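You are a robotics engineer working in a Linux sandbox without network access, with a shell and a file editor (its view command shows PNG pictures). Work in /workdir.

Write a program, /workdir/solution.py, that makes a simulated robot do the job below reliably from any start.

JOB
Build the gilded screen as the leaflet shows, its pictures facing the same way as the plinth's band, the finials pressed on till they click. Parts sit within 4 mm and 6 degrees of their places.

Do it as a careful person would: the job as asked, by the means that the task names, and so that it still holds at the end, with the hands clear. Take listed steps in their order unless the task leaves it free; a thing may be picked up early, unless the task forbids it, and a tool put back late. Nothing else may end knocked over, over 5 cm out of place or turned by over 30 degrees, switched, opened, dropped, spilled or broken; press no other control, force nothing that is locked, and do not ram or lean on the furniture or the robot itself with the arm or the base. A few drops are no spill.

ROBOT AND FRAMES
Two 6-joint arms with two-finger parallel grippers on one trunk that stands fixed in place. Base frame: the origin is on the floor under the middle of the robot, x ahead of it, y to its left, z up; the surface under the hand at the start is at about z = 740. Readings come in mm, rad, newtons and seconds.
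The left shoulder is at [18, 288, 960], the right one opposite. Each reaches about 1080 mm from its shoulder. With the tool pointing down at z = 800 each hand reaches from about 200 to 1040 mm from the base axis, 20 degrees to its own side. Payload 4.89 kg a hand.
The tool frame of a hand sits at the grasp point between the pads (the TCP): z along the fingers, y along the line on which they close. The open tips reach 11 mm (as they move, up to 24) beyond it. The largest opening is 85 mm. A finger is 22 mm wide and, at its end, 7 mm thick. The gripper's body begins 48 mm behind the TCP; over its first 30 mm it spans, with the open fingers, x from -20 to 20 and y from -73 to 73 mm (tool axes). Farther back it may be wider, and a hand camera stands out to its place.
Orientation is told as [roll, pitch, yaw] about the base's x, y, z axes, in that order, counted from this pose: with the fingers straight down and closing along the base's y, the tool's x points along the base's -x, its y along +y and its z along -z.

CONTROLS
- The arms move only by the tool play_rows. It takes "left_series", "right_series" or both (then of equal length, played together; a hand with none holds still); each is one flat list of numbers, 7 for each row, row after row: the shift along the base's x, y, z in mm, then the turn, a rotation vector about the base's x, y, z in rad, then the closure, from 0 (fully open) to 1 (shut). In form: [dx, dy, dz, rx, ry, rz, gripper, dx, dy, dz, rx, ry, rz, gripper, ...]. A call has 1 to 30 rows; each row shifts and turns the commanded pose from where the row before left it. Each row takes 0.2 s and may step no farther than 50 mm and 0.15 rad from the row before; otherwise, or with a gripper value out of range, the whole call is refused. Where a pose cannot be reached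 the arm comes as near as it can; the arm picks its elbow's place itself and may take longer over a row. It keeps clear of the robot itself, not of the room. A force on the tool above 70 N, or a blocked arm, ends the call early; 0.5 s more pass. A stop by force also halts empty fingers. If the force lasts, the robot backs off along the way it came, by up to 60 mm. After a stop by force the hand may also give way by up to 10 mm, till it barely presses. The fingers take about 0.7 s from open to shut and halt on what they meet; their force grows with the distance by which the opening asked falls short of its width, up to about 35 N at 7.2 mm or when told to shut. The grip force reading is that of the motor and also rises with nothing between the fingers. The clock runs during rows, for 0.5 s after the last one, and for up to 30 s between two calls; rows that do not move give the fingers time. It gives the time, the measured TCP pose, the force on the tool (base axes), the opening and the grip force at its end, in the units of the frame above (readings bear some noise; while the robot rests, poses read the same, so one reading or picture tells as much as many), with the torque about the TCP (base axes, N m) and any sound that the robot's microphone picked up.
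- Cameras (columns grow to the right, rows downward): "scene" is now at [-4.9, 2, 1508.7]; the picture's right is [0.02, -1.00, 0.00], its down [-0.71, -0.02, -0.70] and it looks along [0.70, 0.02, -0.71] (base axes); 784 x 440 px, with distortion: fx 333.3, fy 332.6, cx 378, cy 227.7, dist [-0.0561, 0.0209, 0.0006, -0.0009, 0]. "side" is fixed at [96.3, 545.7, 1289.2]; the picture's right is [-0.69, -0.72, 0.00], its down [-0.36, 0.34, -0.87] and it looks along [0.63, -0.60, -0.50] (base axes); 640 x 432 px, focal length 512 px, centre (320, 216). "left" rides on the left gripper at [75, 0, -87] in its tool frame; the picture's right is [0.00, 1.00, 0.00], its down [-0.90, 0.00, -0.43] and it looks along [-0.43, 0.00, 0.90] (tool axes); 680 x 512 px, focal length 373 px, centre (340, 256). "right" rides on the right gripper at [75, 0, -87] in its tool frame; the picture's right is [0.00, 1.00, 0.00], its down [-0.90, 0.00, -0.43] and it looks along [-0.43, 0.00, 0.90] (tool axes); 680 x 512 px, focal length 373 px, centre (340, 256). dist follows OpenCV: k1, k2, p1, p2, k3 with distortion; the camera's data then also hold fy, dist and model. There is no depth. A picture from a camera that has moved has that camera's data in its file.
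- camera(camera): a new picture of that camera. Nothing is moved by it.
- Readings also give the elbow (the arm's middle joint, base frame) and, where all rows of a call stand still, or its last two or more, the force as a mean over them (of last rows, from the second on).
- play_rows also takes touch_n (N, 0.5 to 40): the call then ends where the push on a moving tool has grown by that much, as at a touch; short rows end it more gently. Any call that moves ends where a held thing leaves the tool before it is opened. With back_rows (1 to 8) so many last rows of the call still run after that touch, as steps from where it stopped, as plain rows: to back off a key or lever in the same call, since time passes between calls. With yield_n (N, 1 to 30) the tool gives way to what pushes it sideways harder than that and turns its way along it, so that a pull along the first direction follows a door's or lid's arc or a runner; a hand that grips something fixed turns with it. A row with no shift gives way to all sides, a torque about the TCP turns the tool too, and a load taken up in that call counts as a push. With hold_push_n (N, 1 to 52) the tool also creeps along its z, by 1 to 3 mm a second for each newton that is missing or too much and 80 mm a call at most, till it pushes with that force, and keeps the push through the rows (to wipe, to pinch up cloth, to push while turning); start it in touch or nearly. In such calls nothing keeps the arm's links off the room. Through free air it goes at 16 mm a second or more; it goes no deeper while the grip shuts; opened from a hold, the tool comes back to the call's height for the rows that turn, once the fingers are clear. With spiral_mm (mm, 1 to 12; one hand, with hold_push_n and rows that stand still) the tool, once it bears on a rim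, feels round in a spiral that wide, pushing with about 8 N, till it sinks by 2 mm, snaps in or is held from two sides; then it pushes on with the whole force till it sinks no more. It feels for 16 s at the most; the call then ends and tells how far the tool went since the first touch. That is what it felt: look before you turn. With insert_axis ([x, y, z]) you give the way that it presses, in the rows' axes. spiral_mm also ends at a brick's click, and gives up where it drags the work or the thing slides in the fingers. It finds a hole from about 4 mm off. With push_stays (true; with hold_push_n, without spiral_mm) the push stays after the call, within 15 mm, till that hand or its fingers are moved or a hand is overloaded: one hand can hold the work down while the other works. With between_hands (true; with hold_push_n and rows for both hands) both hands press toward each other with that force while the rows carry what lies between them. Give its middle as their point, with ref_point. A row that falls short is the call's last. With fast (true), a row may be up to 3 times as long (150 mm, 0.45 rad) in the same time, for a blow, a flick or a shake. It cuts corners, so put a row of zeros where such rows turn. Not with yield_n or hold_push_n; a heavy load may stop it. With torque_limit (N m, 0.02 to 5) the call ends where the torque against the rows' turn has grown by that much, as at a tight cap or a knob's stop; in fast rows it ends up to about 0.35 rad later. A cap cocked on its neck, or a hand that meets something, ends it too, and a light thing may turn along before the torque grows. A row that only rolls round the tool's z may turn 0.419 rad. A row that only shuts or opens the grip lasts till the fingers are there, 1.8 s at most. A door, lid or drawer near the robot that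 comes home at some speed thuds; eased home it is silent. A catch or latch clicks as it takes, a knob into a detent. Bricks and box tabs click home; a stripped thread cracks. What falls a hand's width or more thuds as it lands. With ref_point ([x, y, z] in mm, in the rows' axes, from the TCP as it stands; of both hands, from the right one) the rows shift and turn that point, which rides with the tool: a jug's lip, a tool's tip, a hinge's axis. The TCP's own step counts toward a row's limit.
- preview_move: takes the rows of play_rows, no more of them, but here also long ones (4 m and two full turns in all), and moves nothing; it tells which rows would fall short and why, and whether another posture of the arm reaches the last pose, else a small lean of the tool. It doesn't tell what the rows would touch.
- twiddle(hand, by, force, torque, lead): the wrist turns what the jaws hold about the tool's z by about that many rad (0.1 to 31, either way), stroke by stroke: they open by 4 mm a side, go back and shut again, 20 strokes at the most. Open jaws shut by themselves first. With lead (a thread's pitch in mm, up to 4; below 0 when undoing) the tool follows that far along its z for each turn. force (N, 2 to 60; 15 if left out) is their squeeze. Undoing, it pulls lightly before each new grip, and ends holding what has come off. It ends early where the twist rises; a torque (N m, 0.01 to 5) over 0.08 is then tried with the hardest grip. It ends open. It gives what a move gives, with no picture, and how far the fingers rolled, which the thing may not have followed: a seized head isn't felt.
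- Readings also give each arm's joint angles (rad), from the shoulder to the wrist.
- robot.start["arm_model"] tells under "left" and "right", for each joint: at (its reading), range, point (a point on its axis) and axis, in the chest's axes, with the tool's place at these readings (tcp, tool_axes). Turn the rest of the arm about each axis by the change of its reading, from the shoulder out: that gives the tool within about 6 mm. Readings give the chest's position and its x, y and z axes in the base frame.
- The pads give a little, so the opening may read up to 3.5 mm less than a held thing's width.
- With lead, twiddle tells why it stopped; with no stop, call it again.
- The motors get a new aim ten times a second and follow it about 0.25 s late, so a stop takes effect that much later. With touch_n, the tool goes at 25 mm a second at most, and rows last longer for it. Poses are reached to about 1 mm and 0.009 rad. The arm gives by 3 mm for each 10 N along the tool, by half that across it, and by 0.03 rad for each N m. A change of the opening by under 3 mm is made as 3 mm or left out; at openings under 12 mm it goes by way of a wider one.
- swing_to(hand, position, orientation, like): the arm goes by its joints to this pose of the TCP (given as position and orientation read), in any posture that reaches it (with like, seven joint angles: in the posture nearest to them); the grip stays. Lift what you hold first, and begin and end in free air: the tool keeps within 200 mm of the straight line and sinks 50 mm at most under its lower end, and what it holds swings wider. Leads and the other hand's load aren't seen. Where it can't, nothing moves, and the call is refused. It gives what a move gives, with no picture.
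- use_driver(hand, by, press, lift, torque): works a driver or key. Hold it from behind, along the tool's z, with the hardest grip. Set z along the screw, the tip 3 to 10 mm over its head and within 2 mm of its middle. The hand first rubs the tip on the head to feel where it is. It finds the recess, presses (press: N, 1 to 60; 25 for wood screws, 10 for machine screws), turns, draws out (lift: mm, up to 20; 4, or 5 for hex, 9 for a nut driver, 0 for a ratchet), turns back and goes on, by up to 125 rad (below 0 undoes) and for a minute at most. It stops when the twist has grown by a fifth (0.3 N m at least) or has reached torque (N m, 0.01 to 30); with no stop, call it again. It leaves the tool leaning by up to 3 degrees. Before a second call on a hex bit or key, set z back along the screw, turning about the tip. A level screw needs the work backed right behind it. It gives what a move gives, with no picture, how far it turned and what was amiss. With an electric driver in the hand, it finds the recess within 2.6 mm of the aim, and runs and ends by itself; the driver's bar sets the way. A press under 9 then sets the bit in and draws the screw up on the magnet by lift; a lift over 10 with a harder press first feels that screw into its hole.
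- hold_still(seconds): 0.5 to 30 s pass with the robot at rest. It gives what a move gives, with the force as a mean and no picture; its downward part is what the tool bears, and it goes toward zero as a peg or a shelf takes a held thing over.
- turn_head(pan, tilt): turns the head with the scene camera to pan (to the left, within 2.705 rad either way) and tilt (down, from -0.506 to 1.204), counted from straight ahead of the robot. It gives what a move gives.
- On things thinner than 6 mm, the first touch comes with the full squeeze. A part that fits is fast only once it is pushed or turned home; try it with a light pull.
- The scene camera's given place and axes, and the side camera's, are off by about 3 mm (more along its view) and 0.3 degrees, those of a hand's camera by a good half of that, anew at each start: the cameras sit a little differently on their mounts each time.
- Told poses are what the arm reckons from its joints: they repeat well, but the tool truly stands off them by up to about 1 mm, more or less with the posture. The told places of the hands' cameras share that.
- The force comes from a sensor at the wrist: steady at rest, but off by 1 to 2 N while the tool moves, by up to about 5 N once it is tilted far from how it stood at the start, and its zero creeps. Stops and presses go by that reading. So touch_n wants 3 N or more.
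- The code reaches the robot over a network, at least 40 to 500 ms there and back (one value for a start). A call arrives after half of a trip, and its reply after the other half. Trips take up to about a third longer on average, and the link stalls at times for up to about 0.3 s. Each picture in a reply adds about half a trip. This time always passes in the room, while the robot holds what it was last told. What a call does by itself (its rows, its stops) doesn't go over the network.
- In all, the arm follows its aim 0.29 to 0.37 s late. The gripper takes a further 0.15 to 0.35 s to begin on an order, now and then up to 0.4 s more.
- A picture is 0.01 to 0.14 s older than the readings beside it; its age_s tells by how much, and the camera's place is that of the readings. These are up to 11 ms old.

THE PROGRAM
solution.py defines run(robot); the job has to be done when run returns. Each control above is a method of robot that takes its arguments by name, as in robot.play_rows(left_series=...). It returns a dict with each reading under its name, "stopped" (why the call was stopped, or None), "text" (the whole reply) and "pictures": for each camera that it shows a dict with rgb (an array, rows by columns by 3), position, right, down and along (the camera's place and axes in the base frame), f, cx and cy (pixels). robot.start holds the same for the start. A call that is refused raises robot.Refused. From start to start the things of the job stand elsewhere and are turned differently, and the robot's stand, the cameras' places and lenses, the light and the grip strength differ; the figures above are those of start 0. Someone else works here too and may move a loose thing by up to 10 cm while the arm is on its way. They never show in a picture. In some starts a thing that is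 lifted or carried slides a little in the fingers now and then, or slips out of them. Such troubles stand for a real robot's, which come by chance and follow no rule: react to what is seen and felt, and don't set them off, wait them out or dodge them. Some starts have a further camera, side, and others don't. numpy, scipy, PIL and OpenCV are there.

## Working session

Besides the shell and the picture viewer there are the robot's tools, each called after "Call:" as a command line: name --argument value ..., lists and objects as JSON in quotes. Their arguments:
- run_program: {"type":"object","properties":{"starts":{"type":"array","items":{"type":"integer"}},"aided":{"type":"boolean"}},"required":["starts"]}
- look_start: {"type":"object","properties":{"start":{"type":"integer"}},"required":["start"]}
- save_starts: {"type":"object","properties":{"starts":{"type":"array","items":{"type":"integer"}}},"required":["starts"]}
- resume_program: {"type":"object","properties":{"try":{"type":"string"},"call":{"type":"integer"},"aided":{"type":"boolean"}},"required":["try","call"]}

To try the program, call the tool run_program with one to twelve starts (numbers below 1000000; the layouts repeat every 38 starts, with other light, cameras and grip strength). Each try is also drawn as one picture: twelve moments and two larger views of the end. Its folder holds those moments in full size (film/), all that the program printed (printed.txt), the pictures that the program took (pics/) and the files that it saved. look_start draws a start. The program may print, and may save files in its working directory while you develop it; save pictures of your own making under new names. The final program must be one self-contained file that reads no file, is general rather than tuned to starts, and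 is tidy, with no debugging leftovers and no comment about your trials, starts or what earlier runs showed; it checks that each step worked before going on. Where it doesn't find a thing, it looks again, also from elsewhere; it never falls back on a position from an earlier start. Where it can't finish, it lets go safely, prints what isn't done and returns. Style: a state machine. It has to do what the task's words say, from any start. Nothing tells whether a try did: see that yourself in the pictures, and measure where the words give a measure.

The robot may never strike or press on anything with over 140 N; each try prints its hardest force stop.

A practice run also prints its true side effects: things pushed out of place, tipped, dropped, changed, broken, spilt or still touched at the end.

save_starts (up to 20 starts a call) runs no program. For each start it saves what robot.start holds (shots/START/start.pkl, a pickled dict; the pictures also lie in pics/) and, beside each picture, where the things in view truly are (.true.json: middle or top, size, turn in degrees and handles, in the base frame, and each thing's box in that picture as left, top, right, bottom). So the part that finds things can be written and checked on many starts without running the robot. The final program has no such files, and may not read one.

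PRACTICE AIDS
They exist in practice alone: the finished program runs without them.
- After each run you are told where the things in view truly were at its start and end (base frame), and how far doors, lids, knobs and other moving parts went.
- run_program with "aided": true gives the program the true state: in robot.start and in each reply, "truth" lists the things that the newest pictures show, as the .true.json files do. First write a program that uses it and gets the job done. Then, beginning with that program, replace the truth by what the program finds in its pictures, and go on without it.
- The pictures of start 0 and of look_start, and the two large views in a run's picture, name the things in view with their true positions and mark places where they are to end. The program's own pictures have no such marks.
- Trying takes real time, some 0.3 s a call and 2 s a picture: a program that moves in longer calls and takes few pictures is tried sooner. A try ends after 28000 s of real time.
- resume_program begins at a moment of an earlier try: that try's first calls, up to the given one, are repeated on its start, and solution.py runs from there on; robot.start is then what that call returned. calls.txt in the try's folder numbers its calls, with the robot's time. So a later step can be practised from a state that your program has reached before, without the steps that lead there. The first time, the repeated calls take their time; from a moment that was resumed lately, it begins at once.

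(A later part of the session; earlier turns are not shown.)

```bash
cd /workdir && cat src/g_scene.py
```

```text
# ------------------------------------------------------------------ finding things

def find_plinth(view):
    """Where a picture from afar most likely shows the plinth, and how well it matches there."""
    cells = np.array([650, 0, 740 - TABLE_TOP]) + lattice((X, 350, 5), (Y, 500, 5))
    cells = cells[view.sees(cells)]
    view.neutral = (0.08, 0.08, np.median(view.tint[..., 2]) + 0.2)
    share = np.mean([view.shows('dark', cells + shift) for shift in lattice((X, 25, 25), (Y, 25, 25))], 0)
    guesses = []
    for tile in tiles(cells[share > 0.4], 120):
        frames = [pose(tile.mean(0), yaw * Z) for yaw in np.arange(-1.56, 1.57, 0.06)]
        guesses.append(scan(PLINTH, frames, tile - tile.mean(0), [view], 3)[0][1])
    fits = [refine(PLINTH, guess, [view], [8, 8, 1, 1e-3, 1e-3, 0.05]) for guess in guesses]
    return max(fits, key=lambda fit: fit[1], default=(None, 0))


def inward(points, support):
    """How far points lie within the outline of an upright box, seen from above."""
    middle, half = support
    return (half - np.abs(points - middle[:3, 3]))[..., :2].min(-1)


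def tiles(points, size):
    """The points, sorted into squares."""
    _, labels = np.unique(np.floor(points[:, :2] / size), axis=0, return_inverse=True)
    return [points[labels.ravel() == label] for label in range(labels.max(initial=-1) + 1)]


def best_views(views, shape, frame, solids, most):
    """The views that show the most of a shape."""
    points = apply(frame, np.vstack([corners(shape.hull), shape.hull[0][0][:3, 3]]))
    middle = points.mean(0)
    worth = [view.sees(points, solids).mean() ** 2 / norm(middle - view.eye) for view in views]
    return [views[i] for i in np.argsort(worth)[::-1][:most] if worth[i] > 0.2 * max(worth)]


def well_shown(part, views, solids):
    """Whether one of the views shows the greater half of a part."""
    points = apply(part.pose, part.kind.shape.points)
    return any(view.sees(points, solids).mean() > 0.5 for view in views)


def paint_share(kind, frame, views, solids, unseen=1):
    """The share of a part's painted faces that the views show in the right paint, if they show any."""
    right = seen = 0
    for view, (paint, points, normal) in itertools.product(views, kind.paints):
        points = apply(frame, points)
        keep = view.sees(points, solids)
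        if normal is not None:
            keep &= unit(view.eye - points) @ (frame[:3, :3] @ normal) > 0.2
        if keep.any():
            right, seen = right + view.shows(paint, points[keep]).sum(), seen + keep.sum()
    return right / seen if seen else unseen


def motif_share(kind, frame, views, solids):
    """How far the views agree that a panel's motif lies as this pose has it, and not upside down."""
    right = seen = 0
    marks = [apply(about(frame, kind.centre, turn * frame[:3, 0]), kind.motif) for turn in (0, np.pi)]
    for view in views:
        plain, covered, bare = (sample(view.tint, view.project(points))[view.sees(points, solids)]
                                for points in [apply(frame, kind.paints[0][1])] + marks)
        if len(plain) > 5 and unit(frame[:3, 3] - view.eye) @ frame[:3, 0] > 0.3:
            covered, bare = (np.linalg.norm(tints - np.median(plain, 0), axis=1) > 0.25 for tints in (covered, bare))
            right, seen = right + covered.sum() + (~bare).sum(), seen + len(covered) + len(bare)
    return right / (seen + 4)


def right_way_up(kind, frame, views, solids):
    """The pose of a part; that of a picture panel is turned round if the views clearly show it so."""
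    if not kind.motif:
        return frame
    turns = [about(frame @ side, kind.centre, quarters * QUARTER * frame[:3, 0])
             for side in (UPRIGHT, HALF_TURN) for quarters in range(4)]
    shares = [motif_share(kind, turned, views, solids) for turned in turns]
    return turns[np.argmax(shares)] if max(shares) > max(shares[0] + 0.25, 0.65) else frame


def convincing(kind, quality, paint):
    """Whether edges and paint together show a part; a small one matches by chance more easily."""
    return paint > 0.15 and quality > 0.32 + 3 / kind.radius + 0.45 * max(0.7 - paint, 0)


def close_in(kind, shape, frame, views, solids, sigma, axes, steps):
    """Scans for a part round a pose with ever finer steps, up to twice sigma along and about the axes."""
    extent = 2 * np.array(sigma, float)
    levers, axes = kind.levers(frame, axes), axes[:3, :3].T
    for step in steps:
        shifts = lattice(*((axis, most, step) for axis, most in zip(axes, extent)))
        turns = [0 * X] + [side * size * axis for axis, lever, most in zip(axes, levers, extent[3:])
                           for size in np.arange(1, most * lever / step + 0.3) * step / lever for side in (-1, 1)]
        frames = [about(frame, kind.centre, turn) for turn in turns]
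        found = scan(shape, frames, shifts, views, 0.6 * step, solids, pull=0.003)
        frame = max(found, key=lambda entry: entry[0] - 0.05 * norm(turn_between(frame, entry[1])))[1]
        extent = np.minimum(extent, np.r_[[1.2 * step] * 3, 2.2 * step / levers])
    return frame


def polish(kind, shape, frame, views, solids, sigma, axes=UPRIGHT):
    """The best fit of a part within about twice sigma of a pose, and the share of its edges that match."""
    centre = apply(frame, kind.centre)
    step = 2.2 * np.mean([norm(view.eye - centre) / view.focal[0] for view in views])
    starts = [frame] + [close_in(kind, shape, frame, views, solids, sigma, axes, steps)
                        for steps in ((step, step), (2 * step, 1.5 * step, step))]
    fits = [refine(shape, start, views, sigma, solids, axes, kind.centre) for start in starts]
    return max(fits, key=lambda fit: fit[1] - 0.4 * norm(turn_between(frame, fit[0])[:2]))


def best_polish(kind, frame, views, solids, sigmas, axes):
    """Fits a part within narrower and wider bounds; a fit farther off has to match better."""
    fits = [polish(kind, kind.shape, frame, views, solids, sigma, axes) for sigma in sigmas]
    return max(fits, key=lambda fit: fit[1] - min(0.01 * kind.moved(frame, fit[0]), 0.08))


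def fit_held(kind, frame, views, solids, tool):
    """Fits a part between the pads of a tool; one that matches poorly may have slid or swung far."""
    near, quality = best_polish(kind, frame, views, solids, [kind.slack(1), kind.slack(3)], tool)
    if quality < 0.55:
        pads = apply(inverse(frame), tool[:3, 3])
        frames = [about(frame, pads, turn * tool[:3, 1]) for turn in np.arange(-0.6, 0.6, 2 / kind.radius)]
        rough = scan(kind.shape, frames, lattice((tool[:3, 0], 30, 2), (tool[:3, 2], 30, 2)), views, 1.5, solids)
        far, match = polish(kind, kind.shape, rough[0][1], views, solids, kind.slack(1), tool)
        if match > quality + 0.15:
            return far, match
    return near, quality


def fit_resting(part, views, solids, level, upright, may_lean=True):
    """Fits a part that rests somewhere; it is taken to lean only if that matches clearly better."""
    kind, shape, frame = part.kind, part.shape, part.pose
    sigma, tilt = kind.sigma(frame, level, upright), kind.righting(frame)
    flat, quality = frame, -1
    if norm(tilt) < (0.5 if kind is FINIAL else 0.2):
        flat, quality = polish(kind, shape, about(frame, kind.centre, tilt), views, solids,
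                               sigma * (1, 1, 1, 0.03, 0.03, 1))
    if may_lean:
        leaning, match = polish(kind, shape, frame, views, solids, sigma)
        if match > quality + 0.08:
            return kind.unrolled(leaning), match
    return kind.unrolled(flat), quality


def triangulate(rivals, views, solids, reach):
    """The rival that the last view shows best, and the views shifted by the few mm by which they miss it."""
    frame, _ = max((fit_resting(rival, views[-1:], solids, reach, 3) for rival in rivals), key=lambda fit: fit[1])
    part = Part(rivals[0].kind, frame, rivals[0].holder)
    frames = [fit_resting(part, [view], solids, 4, 4)[0] for view in views[:-1]] + [frame]
    centres = [apply(frame, part.kind.centre) for frame in frames]
    sights = [unit(centre - view.eye) for centre, view in zip(centres, views)]
    across = [np.eye(3) - np.outer(sight, sight) for sight in sights]
    depth = (sum(sights[-1] @ flat @ (centre - centres[-1]) for flat, centre in zip(across, centres))
             / (sights[-1] @ sum(across) @ sights[-1] + 0.02))
    part, views = Part(part.kind, shifted(frames[-1], depth * sights[-1]), part.holder), list(map(copy.copy, views))
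    for view, flat, centre in zip(views, across, centres):
        miss = flat @ (part.centre - centre)
        if norm(miss) < 6:
            view.camera = shifted(view.camera, miss)
    return part, views


def fit_each(part, views, solids, level, upright):
    """Fits a resting part; returns how well the worst view matches, and the pose as the last view has it."""
    frame, _ = fit_resting(part, views, solids, level, upright)
    frames, matches = zip(*(refine(part.shape, frame, [view], [0.7] * 3 + [1e-3] * 3, solids, reaches=(3, 2, 1.5))
                            for view in views))
    return min(matches), frames[-1]


def lies_farther_along(shape, frame, view, solids):
    """Whether a view shows a long part better elsewhere along its length, where its long edges match alike."""
    rival = scan(shape, [frame], lattice((frame[:3, 1], 110, 1)), [view], 0.8, solids)[0][1]
    here, there = (refine(shape, start, [view], [1] * 3 + [1e-3] * 3, solids)[1] for start in (frame, rival))
    return apart(frame, rival) > 5 and there > here + 0.1


class Body:
    """A shape at a pose in a joint fit; sigma bounds how it may move about its pivot."""

    def __init__(self, shape, frame, blockers, sigma, pivot=None):
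        self.shape, self.frame, self.blockers, self.sigma = shape, frame, blockers, sigma
        self.pivot = frame if pivot is None else pivot

    def moved(self, change):
        return self.pivot @ nudge(change) @ inverse(self.pivot) @ self.frame


def lock_on(view, bodies):
    """Shifts a camera across its view till the bodies' outlines lie on the picture's edges.

    Tells whether the picture shows enough of them for that; if not, the camera stays.
    A far shift has to match clearly better than a near one.
    """
    right, down = view.camera[:3, :2].T
    shifts, total = lattice((right, 27, 0.75), (down, 27, 0.75)), 0
    for body in bodies:
        points, normals = view.outline(body.shape, body.frame, body.blockers)
        total = total + view.score(apply(body.frame, points), normals, shifts, 0.6)
    total = total * np.interp(np.linalg.norm(shifts, axis=1), (9, 13), (1, 0.75))
    best = shifts[total.argmax()]
    locked = total.max() > total[np.linalg.norm(shifts - best, axis=1) > 3].max() + 15
    if locked:
        view.camera = shifted(view.camera, -best)
    return locked


def fit_together(views, bodies):
    """Fits cameras and bodies to each other; returns the bodies' poses and how well each matches."""
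    count = len(bodies)
    terms = [(view, body.shape, in_sight(view.eye, body.frame[:3, 3], body.shape.reach, body.blockers),
              lambda change, b=b, v=v: inverse(views[v].camera @ nudge(change[6 * (count + v):][:6]))
              @ bodies[b].moved(change[6 * b:][:6]))
             for b, body in enumerate(bodies) for v, view in enumerate(views)]
    sigma = [body.sigma for body in bodies] + [view.doubt for view in views]
    change, matches = adjust(terms, np.ravel(sigma), (3, 3, 2, 2, 1.5, 1.5))
    change, matches = change.reshape(-1, 6), matches.reshape(count, -1, 2).sum(1)
    for view, step in zip(views, change[count:]):
        view.camera = view.camera @ nudge(step)
    return [body.moved(step) for body, step in zip(bodies, change)], matches[:, 0] / (matches[:, 1] + 5)


class Part:
    """A loose part: where it was last seen, in what holder, and how well it matched."""

    def __init__(self, kind, frame, holder=(), quality=0.0):
        self.kind, self.pose, self.holder, self.quality = kind, frame, list(holder), quality

    @property
    def shape(self):
        return self.kind.shape.within(self.holder)

    @property
    def hull(self):
        return placed(self.pose, self.kind.shape.hull)

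    @property
    def centre(self):
        return apply(self.pose, self.kind.centre)

    def read_motif(self, views, solids):
        """Turns the part as its picture shows; one that stands turned is in no holder."""
        frame = right_way_up(self.kind, self.pose, views, solids)
        if frame is not self.pose:
            self.pose, self.holder = frame, []
            self.pose, self.quality = fit_resting(self, views, solids, 2, 2)


class Scene:
    """The jig with its slots, holders and leaflet, and the loose parts that are not in a hand."""

    def __init__(self, jig):
        self.jig, self.seen_from = jig, UPRIGHT
        self.steps = leaflet_steps()
        self.holders = []
        self.leaflet = placed(jig, [box((0, 110), (-330, 330), (0, 320), pose((135, 0, TABLE_TOP), 0.4 * Y))])
        self.parts = []

    def built(self, *kinds):
        """The filled slots, of these kinds or of all."""
        return [slot for step in self.steps for slot in step if slot.filled and (slot.kind in kinds or not kinds)]

    def next_slots(self):
        """The empty slots of the first step that is not complete."""
        empty = ([slot for slot in step if not slot.filled] for step in self.steps)
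        return next(filter(None, empty), [])

    def solids(self, *without, holders=True):
        """Boxes round all that stands on the board or the table, except for some parts or slots."""
        return (placed(self.jig, PLINTH.cores) + (self.holders if holders else [])
                + [solid for part in self.parts if part not in without for solid in part.hull]
                + [solid for slot in self.built() if slot not in without
                   for solid in placed(self.jig @ slot.seat, slot.kind.shape.hull)])

    def obstacles(self, *without):
        return self.solids(*without) + placed(self.jig, [BOARD, TABLE] + CLUTTER) + self.leaflet

    def ground(self, middle=(-40, 40, 0), reach=(260, 520)):
        """Points on which a part may rest: on the table, the board or the plinth."""
        flat = np.array(middle) * (1, 1, 0) + lattice((X, reach[0], 3), (Y, reach[1], 3))
        layers, free = [], np.ones(len(flat), bool)
        for height, support in ((0, PLINTH.hull[0]), (BOARD_TOP, BOARD), (TABLE_TOP, TABLE)):
            layers.append(flat[free & (inward(flat, support) > -3)] + height * Z)
            free &= inward(flat, support) < 3
        points = apply(self.jig, np.vstack(layers))
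        return points[distance_to(points + 20 * Z, self.leaflet) > -3]

    def heights(self, part):
        """How high the points of a part lie over the table, the board or the plinth."""
        points = apply(inverse(self.jig) @ part.pose, part.kind.shape.points)
        floor = np.full(len(points), TABLE_TOP)
        for height, support in ((BOARD_TOP, BOARD), (0, PLINTH.hull[0])):
            floor[inward(points, support) > 2] = height
        return points[:, 2] - floor

    def sunk(self, part):
        """How deep a part seems to reach into the table, the board or the plinth."""
        points = apply(inverse(self.jig) @ part.pose, part.kind.shape.points)
        return -distance_to(points, [TABLE, BOARD, PLINTH.hull[0]]).min()

    def settled(self, part):
        """The part's pose, cleared of the few mm by which it seems to float above or sink into its support."""
        heights = [height for height in self.heights(part) if abs(height) < 4]
        return part.pose if part.holder else raised(part.pose, -min(heights, default=0))

    def free_spots(self):
        """Places on the board in front of the plinth, the freest first."""
        points = apply(self.jig, spots((-110, 0, BOARD_TOP), (X, 20, 20), (Y, 320, 40)))
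        freedom = np.minimum(distance_to(points, self.solids()), 70) - 0.02 * np.abs(points[:, 1])
        return points[np.argsort(-freedom)]

    def find_jig(self, views):
        """Fits the plinth to pictures from nearby; tells whether they show it."""
        frames = [self.jig @ spin(Z, yaw) for yaw in np.arange(-4, 5) * 0.02]
        solids = self.solids()[len(PLINTH.cores):]
        frame = scan(PLINTH, frames, lattice((X, 24, 2), (Y, 24, 2)), views, 1.6, solids)[0][1]
        frame, quality = refine(PLINTH, frame, views, [3, 3, 3, 1e-4, 1e-4, 0.02], solids)
        if quality > 0.3:
            self.move_jig(frame)
            self.seen_from = UPRIGHT
        return quality > 0.3

    def move_jig(self, frame):
        """Notes the jig's pose; where the board has been pushed, what rests on it has gone along."""
        if apart(self.jig, frame) > 6:
            way = frame @ inverse(self.jig)
            for part in self.parts:
                if inward(apply(inverse(self.jig), part.centre), BOARD) > 0:
                    part.pose = way @ part.pose
            self.holders = placed(way, self.holders)
        self.jig = frame

    def board_tint(self, views, default):
        """The colour in which these views show the bare board."""
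        board = apply(self.jig, spots((-110, 0, BOARD_TOP), (X, 40, 10), (Y, 380, 10)))
        tints = [tint for view in views for tint in sample(view.tint, view.project(board))[view.sees(board)]]
        return np.median(tints, 0) if len(tints) > 50 else default

    def find_leaflet(self, views):
        frames = [self.jig @ pose((170, 0, TABLE_TOP + 7), yaw * Z) @ spin(Y, lean)
                  for yaw in np.arange(-5, 6) * 0.04 for lean in (0.42, 0.5, 0.58)]
        shifts = lattice((self.jig[:3, 0], 50, 5), (self.jig[:3, 1], 140, 4))
        frame = scan(LEAFLET, frames, shifts, views, 5, self.solids())[0][1]
        frame, quality = refine(LEAFLET, frame, views, [10, 10, 5, 0.01, 0.1, 0.05], reaches=(8, 6, 4, 3, 2))
        if quality > 0.35:
            self.leaflet = placed(frame, LEAFLET.hull)

    def keys(self, kind, rest, ground):
        """Where the telling point of a resting part may be; a fallen part may reach out over the board's edge."""
        local = apply(inverse(self.jig), ground)
        if rest.holder:
            ground = ground[abs(local[:, 2] - BOARD_TOP) < 1]
        elif rest.fallen:
            ledge = (local[:, 2] < BOARD_TOP - 1) & (inward(local, BOARD) > -1.3 * kind.radius)
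            ground = np.vstack([ground, ground[ledge] + (BOARD_TOP - TABLE_TOP) * Z])
        return ground + rest.key_height * Z

    def guesses(self, kind, rest, views, ground):
        """Rough poses wherever the views show the telling paint, the likeliest first."""
        solids = self.solids(holders=not rest.holder) + self.leaflet
        points = self.keys(kind, rest, ground)
        votes = np.array([view.shows(rest.paint, points) & view.sees(points) for view in views])
        points, votes = points[votes.any(0)], votes[:, votes.any(0)]
        seen = np.array([view.sees(points, solids) for view in views])
        points = points[(votes & seen).sum(0) > 0.35 * seen.sum(0)]
        shape = kind.shape.within(rest.holder)
        reach = np.hypot(*apply(rest.frame, corners(shape.hull))[:, :2].T).max()
        yaws = np.linspace(-np.pi, np.pi, int(reach * 0.8) + 1, endpoint=False)
        if rest.holder:
            # The holders stand square to the plinth.
            yaws = turn_between(UPRIGHT, self.jig)[2] + np.arange(2 if kind.two_faced else 4) * QUARTER
        found = []
        for tile in tiles(points, 45):
            if len(tile) > 2:
                middle = tile.mean(0)
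                frames = [pose(middle, yaw * Z) @ rest.frame for yaw in yaws]
                near = best_views(views, shape, frames[0], solids, 3)
                best = scan(shape, frames, tile - middle, near, 2.5, solids, 100)[:8]
                found += itertools.islice(((score, frame) for score, frame in best if score > 0.45
                                           and paint_share(kind, frame, near, solids, unseen=rest.fallen) >= 0.5), 2)
        return [frame for _, frame in sorted(found, key=lambda guess: -guess[0])]

    def missing(self, kind):
        return kind.count - len(self.built(kind)) - sum(part.kind is kind for part in self.parts)

    def search(self, kind, rests, views, ground):
        """Adds the missing parts of a kind, as far as the views show them resting in one of these ways."""
        wanted, fits = self.missing(kind), []
        for rest in rests:
            solids, tried = self.solids(holders=not rest.holder), []
            for frame in self.guesses(kind, rest, views, ground):
                if len(tried) > 3 + 3 * wanted:
                    break
                part, near = Part(kind, frame, rest.holder), best_views(views, kind.shape, frame, solids, 4)
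                if (well_shown(part, near, solids if rest.fallen else []) and gaps(part.hull[:1], solids).min() > -8
                        and sum(norm(part.centre - other) < 12 for other in tried) < 2):
                    tried.append(part.centre)
                    part.pose, part.quality = fit_resting(part, near, solids, 2.5, 2, may_lean=not rest.holder)
                    part.read_motif(near, solids)
                    paint = paint_share(kind, part.pose, near, solids, unseen=rest.fallen)
                    if (paint > 0.45 and convincing(kind, part.quality - rest.doubt, paint)
                            and self.sunk(part) < (5 if rest.fallen else 12)):
                        rough = scan(part.shape, [part.pose], lattice(), near, 2, solids)[0][0]
                        fits.append((part.quality + rough + 0.5 * paint - rest.doubt, part))
        for _, part in sorted(fits, key=lambda fit: -fit[0]):
            if self.missing(kind) and gaps(part.hull[:1], self.solids(holders=not part.holder)).min() > -3.5:
                self.parts.append(part)
                for holder in placed(part.pose, part.holder):
                    self.holders = [old for old in self.holders if gaps([old], [holder])[0] > -8] + [holder]

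    def take_stock(self, views, ground, thorough=True):
        """Forgets parts that have gone; looks for the missing ones as they usually rest, if thorough also as fallen."""
        for part in list(self.parts):
            near = best_views(views, part.kind.shape, part.pose, self.solids(part), 3)
            if (len(near) > 1 and np.linalg.norm(ground - part.centre, axis=1).min() < part.kind.radius + 30
                    and not self.follow(part, near[::-1], 1.5, 1)):
                self.parts.remove(part)
        for kind in KINDS * 2:
            if self.missing(kind):
                self.search(kind, [rest for rest in kind.rests if thorough or not rest.fallen], views, ground)

    def follow(self, part, views, level, upright):
        """Fits a loose part anew, as the last view has it; tells whether each view shows it there."""
        kind = part.kind
        solids = [solid for solid in self.solids(part) if distance_to(part.centre[None], [solid])[0] > 0]
        rivals = [Part(kind, frame, part.holder) for frame in kind.lookalikes(part.pose)]
        fits = [fit_each(rival, views, solids, level, upright) for rival in rivals]
        if max(quality for quality, _ in fits) < 0.55:
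            fits.append(fit_each(*triangulate(rivals, views, solids, 2 + 2 * level), solids, 1.2, 1.2))
        fits = [(quality, paint_share(kind, frame, views, solids), frame) for quality, frame in fits]
        part.quality, paint, frame = max(fits, key=lambda fit: fit[0] + 0.5 * fit[1])
        built = [solid for slot in self.built(kind) for solid in placed(self.jig @ slot.seat, kind.shape.hull)]
        if (not convincing(kind, part.quality + 0.04, paint) or distance_to(apply(frame, [kind.centre]), built) < 0
                or kind is BEAM and lies_farther_along(kind.shape, frame, views[-1], solids)):
            return False
        part.pose = frame
        part.read_motif(views, solids)
        return True

    def measure(self, views, slot, frame, tool=None):
        """Fits the cameras, the screen's frame and one part near its slot together.

        The part is in the fingers if the pose of a tool is given. All is then taken to be where the
        first view shows it; where that one doesn't show the screen, it goes by what its camera last
        saw. Returns the part's pose, the pose that its anchors leave for it, and the share of its
        edges that match.
        """
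        kind, told = slot.kind, views[0].camera
        others = [other for other in self.built(POST, BEAM) if other is not slot]
        hull, solids = placed(frame, kind.shape.hull), self.solids(slot)
        bodies = [Body(PLINTH, self.jig, solids[len(PLINTH.cores):] + hull, [1e-4] * 6)]
        bodies += [Body(other.kind.shape, self.jig @ other.seat, self.solids(slot, other) + hull,
                        [0.5, 0.5, 0.2, 0.003, 0.003, 2 / other.kind.shape.hull[0][1][1] ** 2]) for other in others]
        for view in views[1:]:
            before = view.eye
            if not lock_on(view, bodies):
                views = views[:1]
            elif norm(view.eye - before) > 7:
                views[0].camera, self.seen_from = shifted(told, view.eye - before), UPRIGHT
        if lock_on(views[0], bodies):
            self.seen_from = told
        elif apart(told, self.seen_from) < 100:
            views[0].doubt = 0.15 * views[0].doubt
        fit_together(views, bodies)
        if tool is None:
            sigmas, axes = [[0.3, 0.3, rise, 0.01, 0.01, 0.01] for rise in (1.5, kind.stroke / 2)], UPRIGHT
            frame, _ = best_polish(kind, frame, views, solids, sigmas, axes)
        else:
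            sigmas, axes = [kind.slack(1)], tool
            frame, _ = fit_held(kind, views[0].camera @ inverse(told) @ frame, views, solids, tool)
        bodies.append(Body(kind.shape, frame, solids, sigmas[0], pose(apply(frame, kind.centre), axes[:3, :3])))
        frames, quality = fit_together(views, bodies)
        joint = apply(self.jig, slot.joint)
        offsets = [apply(frames[1 + others.index(other)] @ inverse(self.jig @ other.seat), joint) - joint
                   for other in slot.anchors]
        seat = shifted(self.jig @ slot.seat, np.mean(offsets or [0 * X], 0) * (1, 1, 0))
        drift = told @ inverse(views[0].camera)
        level = pose(apply(drift, joint), turn_between(UPRIGHT, drift) * Z) @ pose(-joint)
        self.move_jig(raised(level @ self.jig, -level[2, 3]))
        for view in views:
            view.camera = level @ view.camera
        return level @ frames[-1], level @ seat, quality[-1]
```

```bash
cd /workdir && cat src/a_head.py src/d_parts.py
```

```text
"""Builds the gilded screen: posts, green panels, rails, pictures, beam, finials, crest.

Every part is found by fitting its outline to pictures of the hand cameras, is measured again
in the fingers before it is set in, and is looked at once more when it has been let go.
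Lengths are in mm and angles in rad; a pose is a 4 x 4 matrix in the robot's base frame.
"""
import copy
import enum
import functools
import itertools

import cv2
import numpy as np
from scipy.spatial.transform import Rotation


# ------------------------------------------------------------------ the kit

# The jig's frame lies in the middle of the plinth's top; the band faces its -x.
PITCH = 82.0
POST_YS = PITCH * np.array([-1.5, -0.5, 0.5, 1.5])
BAY_YS = PITCH * np.array([-1.0, 0.0, 1.0])
BOARD_TOP, TABLE_TOP = -30.0, -42.0


def frame_marks(corner, first, second, step=2.0):
    """The four sides of a rectangle."""
    corners = np.array(corner, float) + np.array([0 * first, first, first + second, second, 0 * first])
    return np.vstack([line(a, b, step) for a, b in zip(corners, corners[1:])])


def spots(middle, *ranges):
    return np.array(middle, float) + lattice(*ranges)


PLINTH = Shape([box((-50, 50), (-150, 150), (BOARD_TOP, 0))],
               marks=[frame_marks((-8.6, y - 6.1, 0), 17.2 * X, 12.2 * Y, 1.2) for y in POST_YS]
               + [frame_marks((-50, -140, -20), 280 * Y, 16 * Z, 8)],
               cores=[box((x - 12, x + 12), (y - 19, y + 19), (BOARD_TOP, BOARD_TOP + 6))
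                      for x in (-48, 48) for y in (-141, 141)])
BOARD = box((-168, 130), (-395, 400), (TABLE_TOP - 100, BOARD_TOP))
UNSEEN_POSTS = box((40, 130), (-395, 400), (BOARD_TOP, 160))
CLUTTER = [box((-130, 130), (y, 1200), (TABLE_TOP, TABLE_TOP + height)) for y, height in ((465, 55), (495, 115))]
UNSEEN = box((350, 1500), (-1200, 1200), (0, 960))
TABLE = box((-600, 900), (-1200, 1200), (TABLE_TOP - 100, TABLE_TOP))
LEAFLET = Shape(marks=[frame_marks((0, -210, 0), 420 * Y, 297 * Z, 8)],
                hull=[box((-12, 110), (-228, 228), (-30, 315))])


class Grasp:
    """A pose of the tool in a part's frame, with the part's width there and a cost."""

    def __init__(self, tool, width, cost):
        self.tool, self.width, self.cost = tool, width, cost


def pinch(closing, width, anchors, bites, cost=0.0, count=24):
    """Grasps that close along one axis of a part, coming from all round that axis.

    Each anchor is (point, cost); each bite is (how far the tips reach past the point, how far
    the point lies beside the pads' middle, cost).
    """
    first = -Z if abs(closing[2]) < 0.5 else X
    grasps = []
    for angle, side, (point, far), (depth, aside, poor) in itertools.product(
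            np.arange(count) * 2 * np.pi / count, (1, -1), anchors, bites):
        tool = facing(point, apply(spin(closing, angle), first), side * closing)
        grasps.append(Grasp(tool @ pose((aside, 0, depth - finger_tip(width))), width, cost + far + poor))
    return grasps


class Rest:
    """A way in which a part stands or lies, with a point of it that then shows a telling paint."""

    def __init__(self, turn, height, paint, key, holder=(), fallen=False):
        self.frame = shifted(turn, -apply(turn, key))
        self.key_height = height - self.frame[2, 3]
        self.paint, self.holder, self.fallen = paint, list(holder), fallen
        self.doubt = 0.1 if fallen else -0.05 if holder else 0


class Kind:
    """One sort of part, in the frame that it has in the finished screen.

    paints:  (paint, points, normal) of its faces
    rests:   the ways in which it can stand or lie, the usual one first
    twins:   the turns that leave it looking the same
    stroke:  how far above its seat it first meets what takes it
    sinks:   how far it may slide down its grooves by itself where the hand can't follow
    peek:    how far in front of its slot it is first held, since it hides the slot from its hand
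    motif:   points that its picture covers, and leaves bare when it is upside down
    """

    def __init__(self, name, count, shape, paints, rests, grasps, twins, stroke, sinks=0, peek=0, motif=()):
        self.name, self.count, self.shape, self.paints = name, count, shape, paints
        self.rests, self.grasps, self.twins = rests, grasps, twins
        self.stroke, self.sinks, self.peek, self.motif = stroke, sinks, peek, motif
        self.two_faced = any(normal is None or normal[0] > 0 for _, _, normal in paints)
        self.centre = shape.hull[0][0][:3, 3]
        self.radius = norm(shape.hull[0][1])
        points = corners(shape.hull)
        self.sole = points[points[:, 2] < points[:, 2].min() + 1]

    def lookalikes(self, frame):
        """A pose and those that look much the same from afar."""
        if self is FINIAL:
            return [about(frame, self.centre, turn * np.pi / 4 * Z) for turn in range(8)]
        if self is RAIL:
            rolled = [about(frame, self.centre, side * QUARTER * frame[:3, 1]) for side in (-1, 1)]
            return [frame, max(rolled, key=lambda other: other[2, 2])]
        return [frame]

    def rolls(self, frame):
        return self is FINIAL and abs(frame[2, 2]) < 0.7

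    def unrolled(self, frame):
        """The same pose, but with its y level if the part looks the same however it is rolled."""
        return facing(frame[:3, 3], frame[:3, 2], cross(Z, frame[:3, 2])) if self.rolls(frame) else frame

    def righting(self, frame):
        """The smallest turn after which the part would rest on a level surface."""
        if self.rolls(frame):
            return unit(cross(Z, frame[:3, 2])) * (FINIAL_LEAN - angle_between(frame[:3, 2], Z))
        up = max(frame[:3, :3].T, key=lambda axis: abs(axis[2]))
        return cross(up, Z) * np.sign(up[2])

    def levers(self, frame, axes):
        """How far the part reaches out from each of three axes through its centre."""
        arms = (corners(self.shape.hull) - self.centre) @ frame[:3, :3].T
        return np.array([np.linalg.norm(np.cross(arms, axis), axis=1).max() for axis in axes[:3, :3].T])

    def sigma(self, frame, level, upright):
        """Bounds on shifts and turns for a part whose ends are unsure by so many mm."""
        turns = np.array([upright, upright, level]) / self.levers(frame, UPRIGHT)
        return np.array([level, level, upright, *np.minimum(turns, 0.15)])

    def slack(self, scale):
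        """Bounds on how the part may have slid between the pads, along and about the tool's axes."""
        rocking = 0.06 if self is FINIAL else 0.01
        return np.array([3 * scale, 0.5, 3 * scale, rocking, 0.06 * scale, rocking])

    def moved(self, first, second):
        """How far the ends of the part have moved between two poses; a finial may have rolled."""
        points = [(0, 0, 0), (0, 0, 35)] if self is FINIAL else corners(self.shape.hull)
        return np.linalg.norm(apply(first, points) - apply(second, points), axis=1).max()


UPRIGHT, HALF_TURN = np.eye(4), spin(Z, np.pi)
ON_BACK, ON_FACE, ON_SIDE = spin(Y, QUARTER), spin(Y, -QUARTER), spin(X, QUARTER)
FINIAL_LEAN = 1.484
LOW_BITES = [(0, 0), (4, 0.5), (-4, 0.5)]


def bites(*depths):
    """Bites of these depths, the first being the best, in the pads' middle or beside it."""
    return [(depth, aside, 0.4 * rank + cost) for rank, depth in enumerate(depths)
            for aside, cost in LOW_BITES]


def post():
    flanges = [box(side * np.array(x), (-11, 11), z) for side in (-1, 1)
               for x, z in (((4.7, 11), (0, 124)), ((7, 11), (124, 130)))]
    shape = Shape(flanges + [box((-4.7, 4.7), (-6, 6), (0, 130)), box((-8, 8), (-5.5, 5.5), (-20, 0))],
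                  [Lathe([(130, 0), (130, 4), (156, 4), (160, 2.2), (160, 0)], count=10)],
                  [line((x, y, 6), (x, y, 125), 4) for x in (-11, 11) for y in (-6.25, 6.25)],
                  hull=[box((-11, 11), (-11, 11), (0, 130)), box((-4, 4), (-4, 4), (130, 160)),
                        box((-8, 8), (-5.5, 5.5), (-20, 0))])
    paints = [('gilt', spots((0, 0, 146), (Z, 8, 4)), None)]
    paints += [('gilt', spots((11 * side, 0, 70), (Z, 45, 15)), side * X) for side in (-1, 1)]
    anchors = [((0, 0, z), cost) for z, cost in ((116, 0), (100, 1), (65, 2), (30, 3))]
    return Kind('post', 4, shape, paints,
                [Rest(UPRIGHT, 26, 'gilt', (-11, 0, 45), [box((-22, 22), (-28, 28), (-26, 0))]),
                 Rest(UPRIGHT, 20, 'gilt', (0, 0, 146), fallen=True),
                 *(Rest(turn, 11, 'gilt', (0, 0, 146), fallen=True) for turn in (ON_BACK, ON_SIDE))],
                pinch(X, 22, anchors, bites(20, 9)) + pinch(Y, 22, anchors, bites(20, 9), 1.0),
                [UPRIGHT, HALF_TURN], stroke=20)


def panel(name, count, paint, height, stroke, sinks, stripes=(), rear='pale', plain=(-27, 27), motif=()):
    shape = Shape([box((-4, 4), (-34, 34), (0, height))],
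                  marks=[line((-4, y, 2), (-4, y, height - 2), 3) for y in (-32, 32)]
                  + [line((-4, -30, z), (-4, 30, z), 4) for z in stripes])
    face = np.vstack([spots((-4, y, height / 2 + 4), (Z, height / 2 - 12, 4)) for y in plain])
    top = [((0, y, height), abs(y) / 5) for y in (0, -6, 6)]
    grasps = (pinch(X, 8, top, [(20, 0, 0), (13, 0, 0.3), (10, 0, 0.8)], count=72)
              + pinch(X, 8, [((0, -22, height / 2), 0), ((0, 22, height / 2), 0), ((0, 0, 8), 0)],
                      [(10, 0, 0)], 2.0)
              + pinch(Y, 68, [((0, 0, z), 0) for z in (12, height / 2, height - 12)],
                      [(12, 0, 0), (2.8, 0, 1.0)], 2.0))
    key = (-4, 24, height - 13)
    return Kind(name, count, shape, [(paint, face, -X)] + [(paint, face * (-1, 1, 1), X)] * (rear == paint),
                [Rest(UPRIGHT, 4, paint, key, [box((-12, 12), (-42.5, 42.5), (-4, 12))]),
                 Rest(UPRIGHT, 0, paint, key, fallen=True), Rest(ON_BACK, 4, paint, key, fallen=True),
                 Rest(ON_FACE, 4, rear, (4, 0, height / 2), fallen=True)],
                grasps, [UPRIGHT], stroke, sinks, motif=[(-4, side * y, z) for y, z in motif for side in (-1, 1)])


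def rail():
    shape = Shape([box((-9, 9), (-28, 28), (0, 16)), box((-4, 4), (-34, 34), (0, 16))],
                  marks=[circle(2, pose((x, y, 8), QUARTER * Y), 4) for x in (-9, 9)
                         for y in np.arange(-3, 4) * 7.5])
    along = [((0, y, 8), abs(y) / 8) for y in (0, -17, 17)]
    paints = [('shiny', spots((6.5 * side, 0, 8 + 8 * up), (Y, 20, 10)), up * Z) for side in (-1, 1) for up in (-1, 1)]
    paints += [('shiny', spots((9 * side, 0, z), (Y, 20, 10)), side * X) for side in (-1, 1) for z in (3.5, 12.5)]
    paints += [('ruby', spots((9 * side, 0, 8), (Y, 22.5, 7.5)), side * X) for side in (-1, 1)]
    return Kind('rail', 3, shape, paints,
                [Rest(turn, height, 'shiny', (0, 0, 8))
                 for turn, height in ((UPRIGHT, 0), (ON_BACK, 9), (spin(X, 0.33), 8.5))],
                pinch(X, 18, along, bites(5.5, 2.5, -1)) + pinch(Z, 16, along, bites(6.5, 3, 0), 0.5)
                + pinch(Y, 68, along[:1], bites(5.5, 2.5, -1), 1.5),
                [UPRIGHT, HALF_TURN], stroke=90, sinks=22)


def beam():
    marks = [circle(4.55, pose((0, y, 18)), 14) for y in POST_YS]
    marks.append(frame_marks((-4.3, -12.25, 18), 8.6 * X, 24.5 * Y, 1.5))
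    along = [((0, y, 9), abs(y) / 15) for y in (0, -15, 15, -40, 40, -70, 70)]
    return Kind('beam', 1, Shape([box((-14, 14), (-145, 145), (0, 18))], marks=marks),
                [('dark', spots((0, 0, 9) + 9 * side * Z, (X, 9, 9), (Y, 120, 30)), side * Z) for side in (-1, 1)],
                [Rest(UPRIGHT, 0, 'dark', (0, 22, 18)), Rest(ON_BACK, 14, 'gilt', (-14, 0, 9), fallen=True)],
                pinch(X, 28, along, bites(6.5, 3.5, 0, -4.2)) + pinch(Z, 18, along, bites(11, 4), 0.5),
                [UPRIGHT, HALF_TURN], stroke=30, peek=45)


def finial():
    profile = [(0, 0), (0, 9), (12, 9), (15, 10.1), (18.5, 10.4), (21.5, 10.1), (26, 7.7), (30, 4.7), (35, 0)]
    shape = Shape(lathes=[Lathe(profile)], marks=[circle(4.1, UPRIGHT, 14)], cores=[box((-6, 6), (-6, 6), (0, 20))],
                  hull=[box((-9.5, 9.5), (-9.5, 9.5), (0, 27)), box((-4, 4), (-4, 4), (27, 35))])
    round_bites = [(8.7, 0, 0), (14, 0, 0.1), (6, 0, 0.8)] + [
        (depth, side * aside, cost) for depth, aside, cost in ((7, 2.5, 0.3), (6.2, 5, 0.7)) for side in (-1, 1)]
    grasps = [grasp for angle in np.arange(12) * np.pi / 12
              for grasp in pinch(heading(angle), 20.8, [((0, 0, 18), 0)], round_bites)]
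    grasps += pinch(Z, 35, [((0, 0, 17.5), 0)], bites(8, 6) + [(6, 7, 1), (6, -7, 1)], 2.0)
    return Kind('finial', 4, shape, [('shiny', spots((0, 0, 15), (Z, 8, 8), (X, 4, 4), (Y, 4, 4)), None)],
                [Rest(spin(Y, FINIAL_LEAN), 9, 'gilt', (0, 0, 15)), Rest(UPRIGHT, 0, 'gilt', (0, 0, 15))],
                grasps, [spin(Z, angle) for angle in np.arange(24) * np.pi / 12], stroke=12)


def crest():
    sun, tenon = pose((0, 0, 28.5), QUARTER * Y), box((-4, 4), (-12, 12), (-12, 0))
    turns = [sun @ spin(Z, angle) for angle in np.arange(12) * np.pi / 6]
    rays = [line(apply(turn, (12.5, 2.3 * side, face)), apply(turn, (20, 0.2 * side, face)))
            for turn in turns for side in (-1, 1) for face in (-4, 4)]
    shape = Shape([box((-4.5, 4.5), (-20, 20), (0, 7.5)), tenon],
                  [Lathe([(-4, 0), (-4, 25), (4, 25), (4, 0)], sun, 60)],
                  rays, [box((-24, 24), (-6.4, 6.4), (-4, 4), turn) for turn in turns[:6]],
                  hull=[box((-4, 4), (-25, 25), (0, 53.5)), tenon])
    rim = circle(23, sun, 8)[:, :3]
    disc = [((0, 0, 28.5), 0)]
    return Kind('crest', 1, shape, [('gilt', rim, None)],
                [Rest(UPRIGHT, 17, 'gilt', (0, 0, 51), [box((-12, 12), (-21, 21), (-17, 0))]),
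                 Rest(UPRIGHT, 12, 'gilt', (0, 0, 51), fallen=True), Rest(ON_BACK, 4, 'gilt', (0, 0, 51), fallen=True),
                 Rest(spin(X, -1.382), 19.6, 'gilt', (0, -22, 32.5), fallen=True)],
                pinch(X, 8, disc, [(-3, 0, 0), (-15.5, 0, 1)]) + pinch(Y, 50, disc, [(2.8, 0, 0), (10, 0, 0)], 2.0),
                [UPRIGHT], stroke=12, peek=30)


POST, RAIL, BEAM, FINIAL, CREST = post(), rail(), beam(), finial(), crest()
GREEN = panel('green panel', 3, 'green', 40, stroke=130, sinks=40, stripes=(34, 36.5), rear='green', plain=(-22, 0, 22))
LILY, OLIVE, STAR = (panel(name, 1, paint, 73, stroke=74, sinks=0, motif=motif) for name, paint, motif in (
    ('lily panel', 'red', [(13, 44), (17, 45), (13, 48), (13, 41), (3.5, 56), (3.5, 60)]),
    ('olive panel', 'gilt', [(19, 49), (16, 47), (14, 42), (9.5, 56), (9, 52), (12, 38)]),
    ('star panel', 'blue', [(10, 42), (13, 42), (15, 42), (6, 48), (0.5, 55), (0.5, 58)])))
KINDS = [POST, GREEN, LILY, STAR, OLIVE, CREST, BEAM, RAIL, FINIAL]


class Slot:
    """A place in the screen; its anchors are the slots of the parts that take this one."""

    def __init__(self, kind, y, z, anchors=()):
        self.kind, self.seat, self.anchors = kind, pose((0, y, z)), anchors
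        self.joint = np.array([0, y, z + kind.stroke + kind.sole[0, 2]])
        self.filled = False


def leaflet_steps():
    """The slots, step by step as the leaflet shows them."""
    posts = [Slot(POST, y, 0) for y in POST_YS]
    top = Slot(BEAM, 0, 130, posts)
    greens, rails, pictures = ([Slot(kind, y, z, posts[i:i + 2]) for i, (y, kind) in enumerate(zip(BAY_YS, kinds))]
                               for z, kinds in ((0, [GREEN] * 3), (40, [RAIL] * 3), (56, [STAR, OLIVE, LILY])))
    finials = [Slot(FINIAL, y, 148, [anchor]) for y, anchor in zip(POST_YS, posts)]
    return [posts, greens, rails, pictures, [top], finials, [Slot(CREST, 0, 148, [top])]]
```

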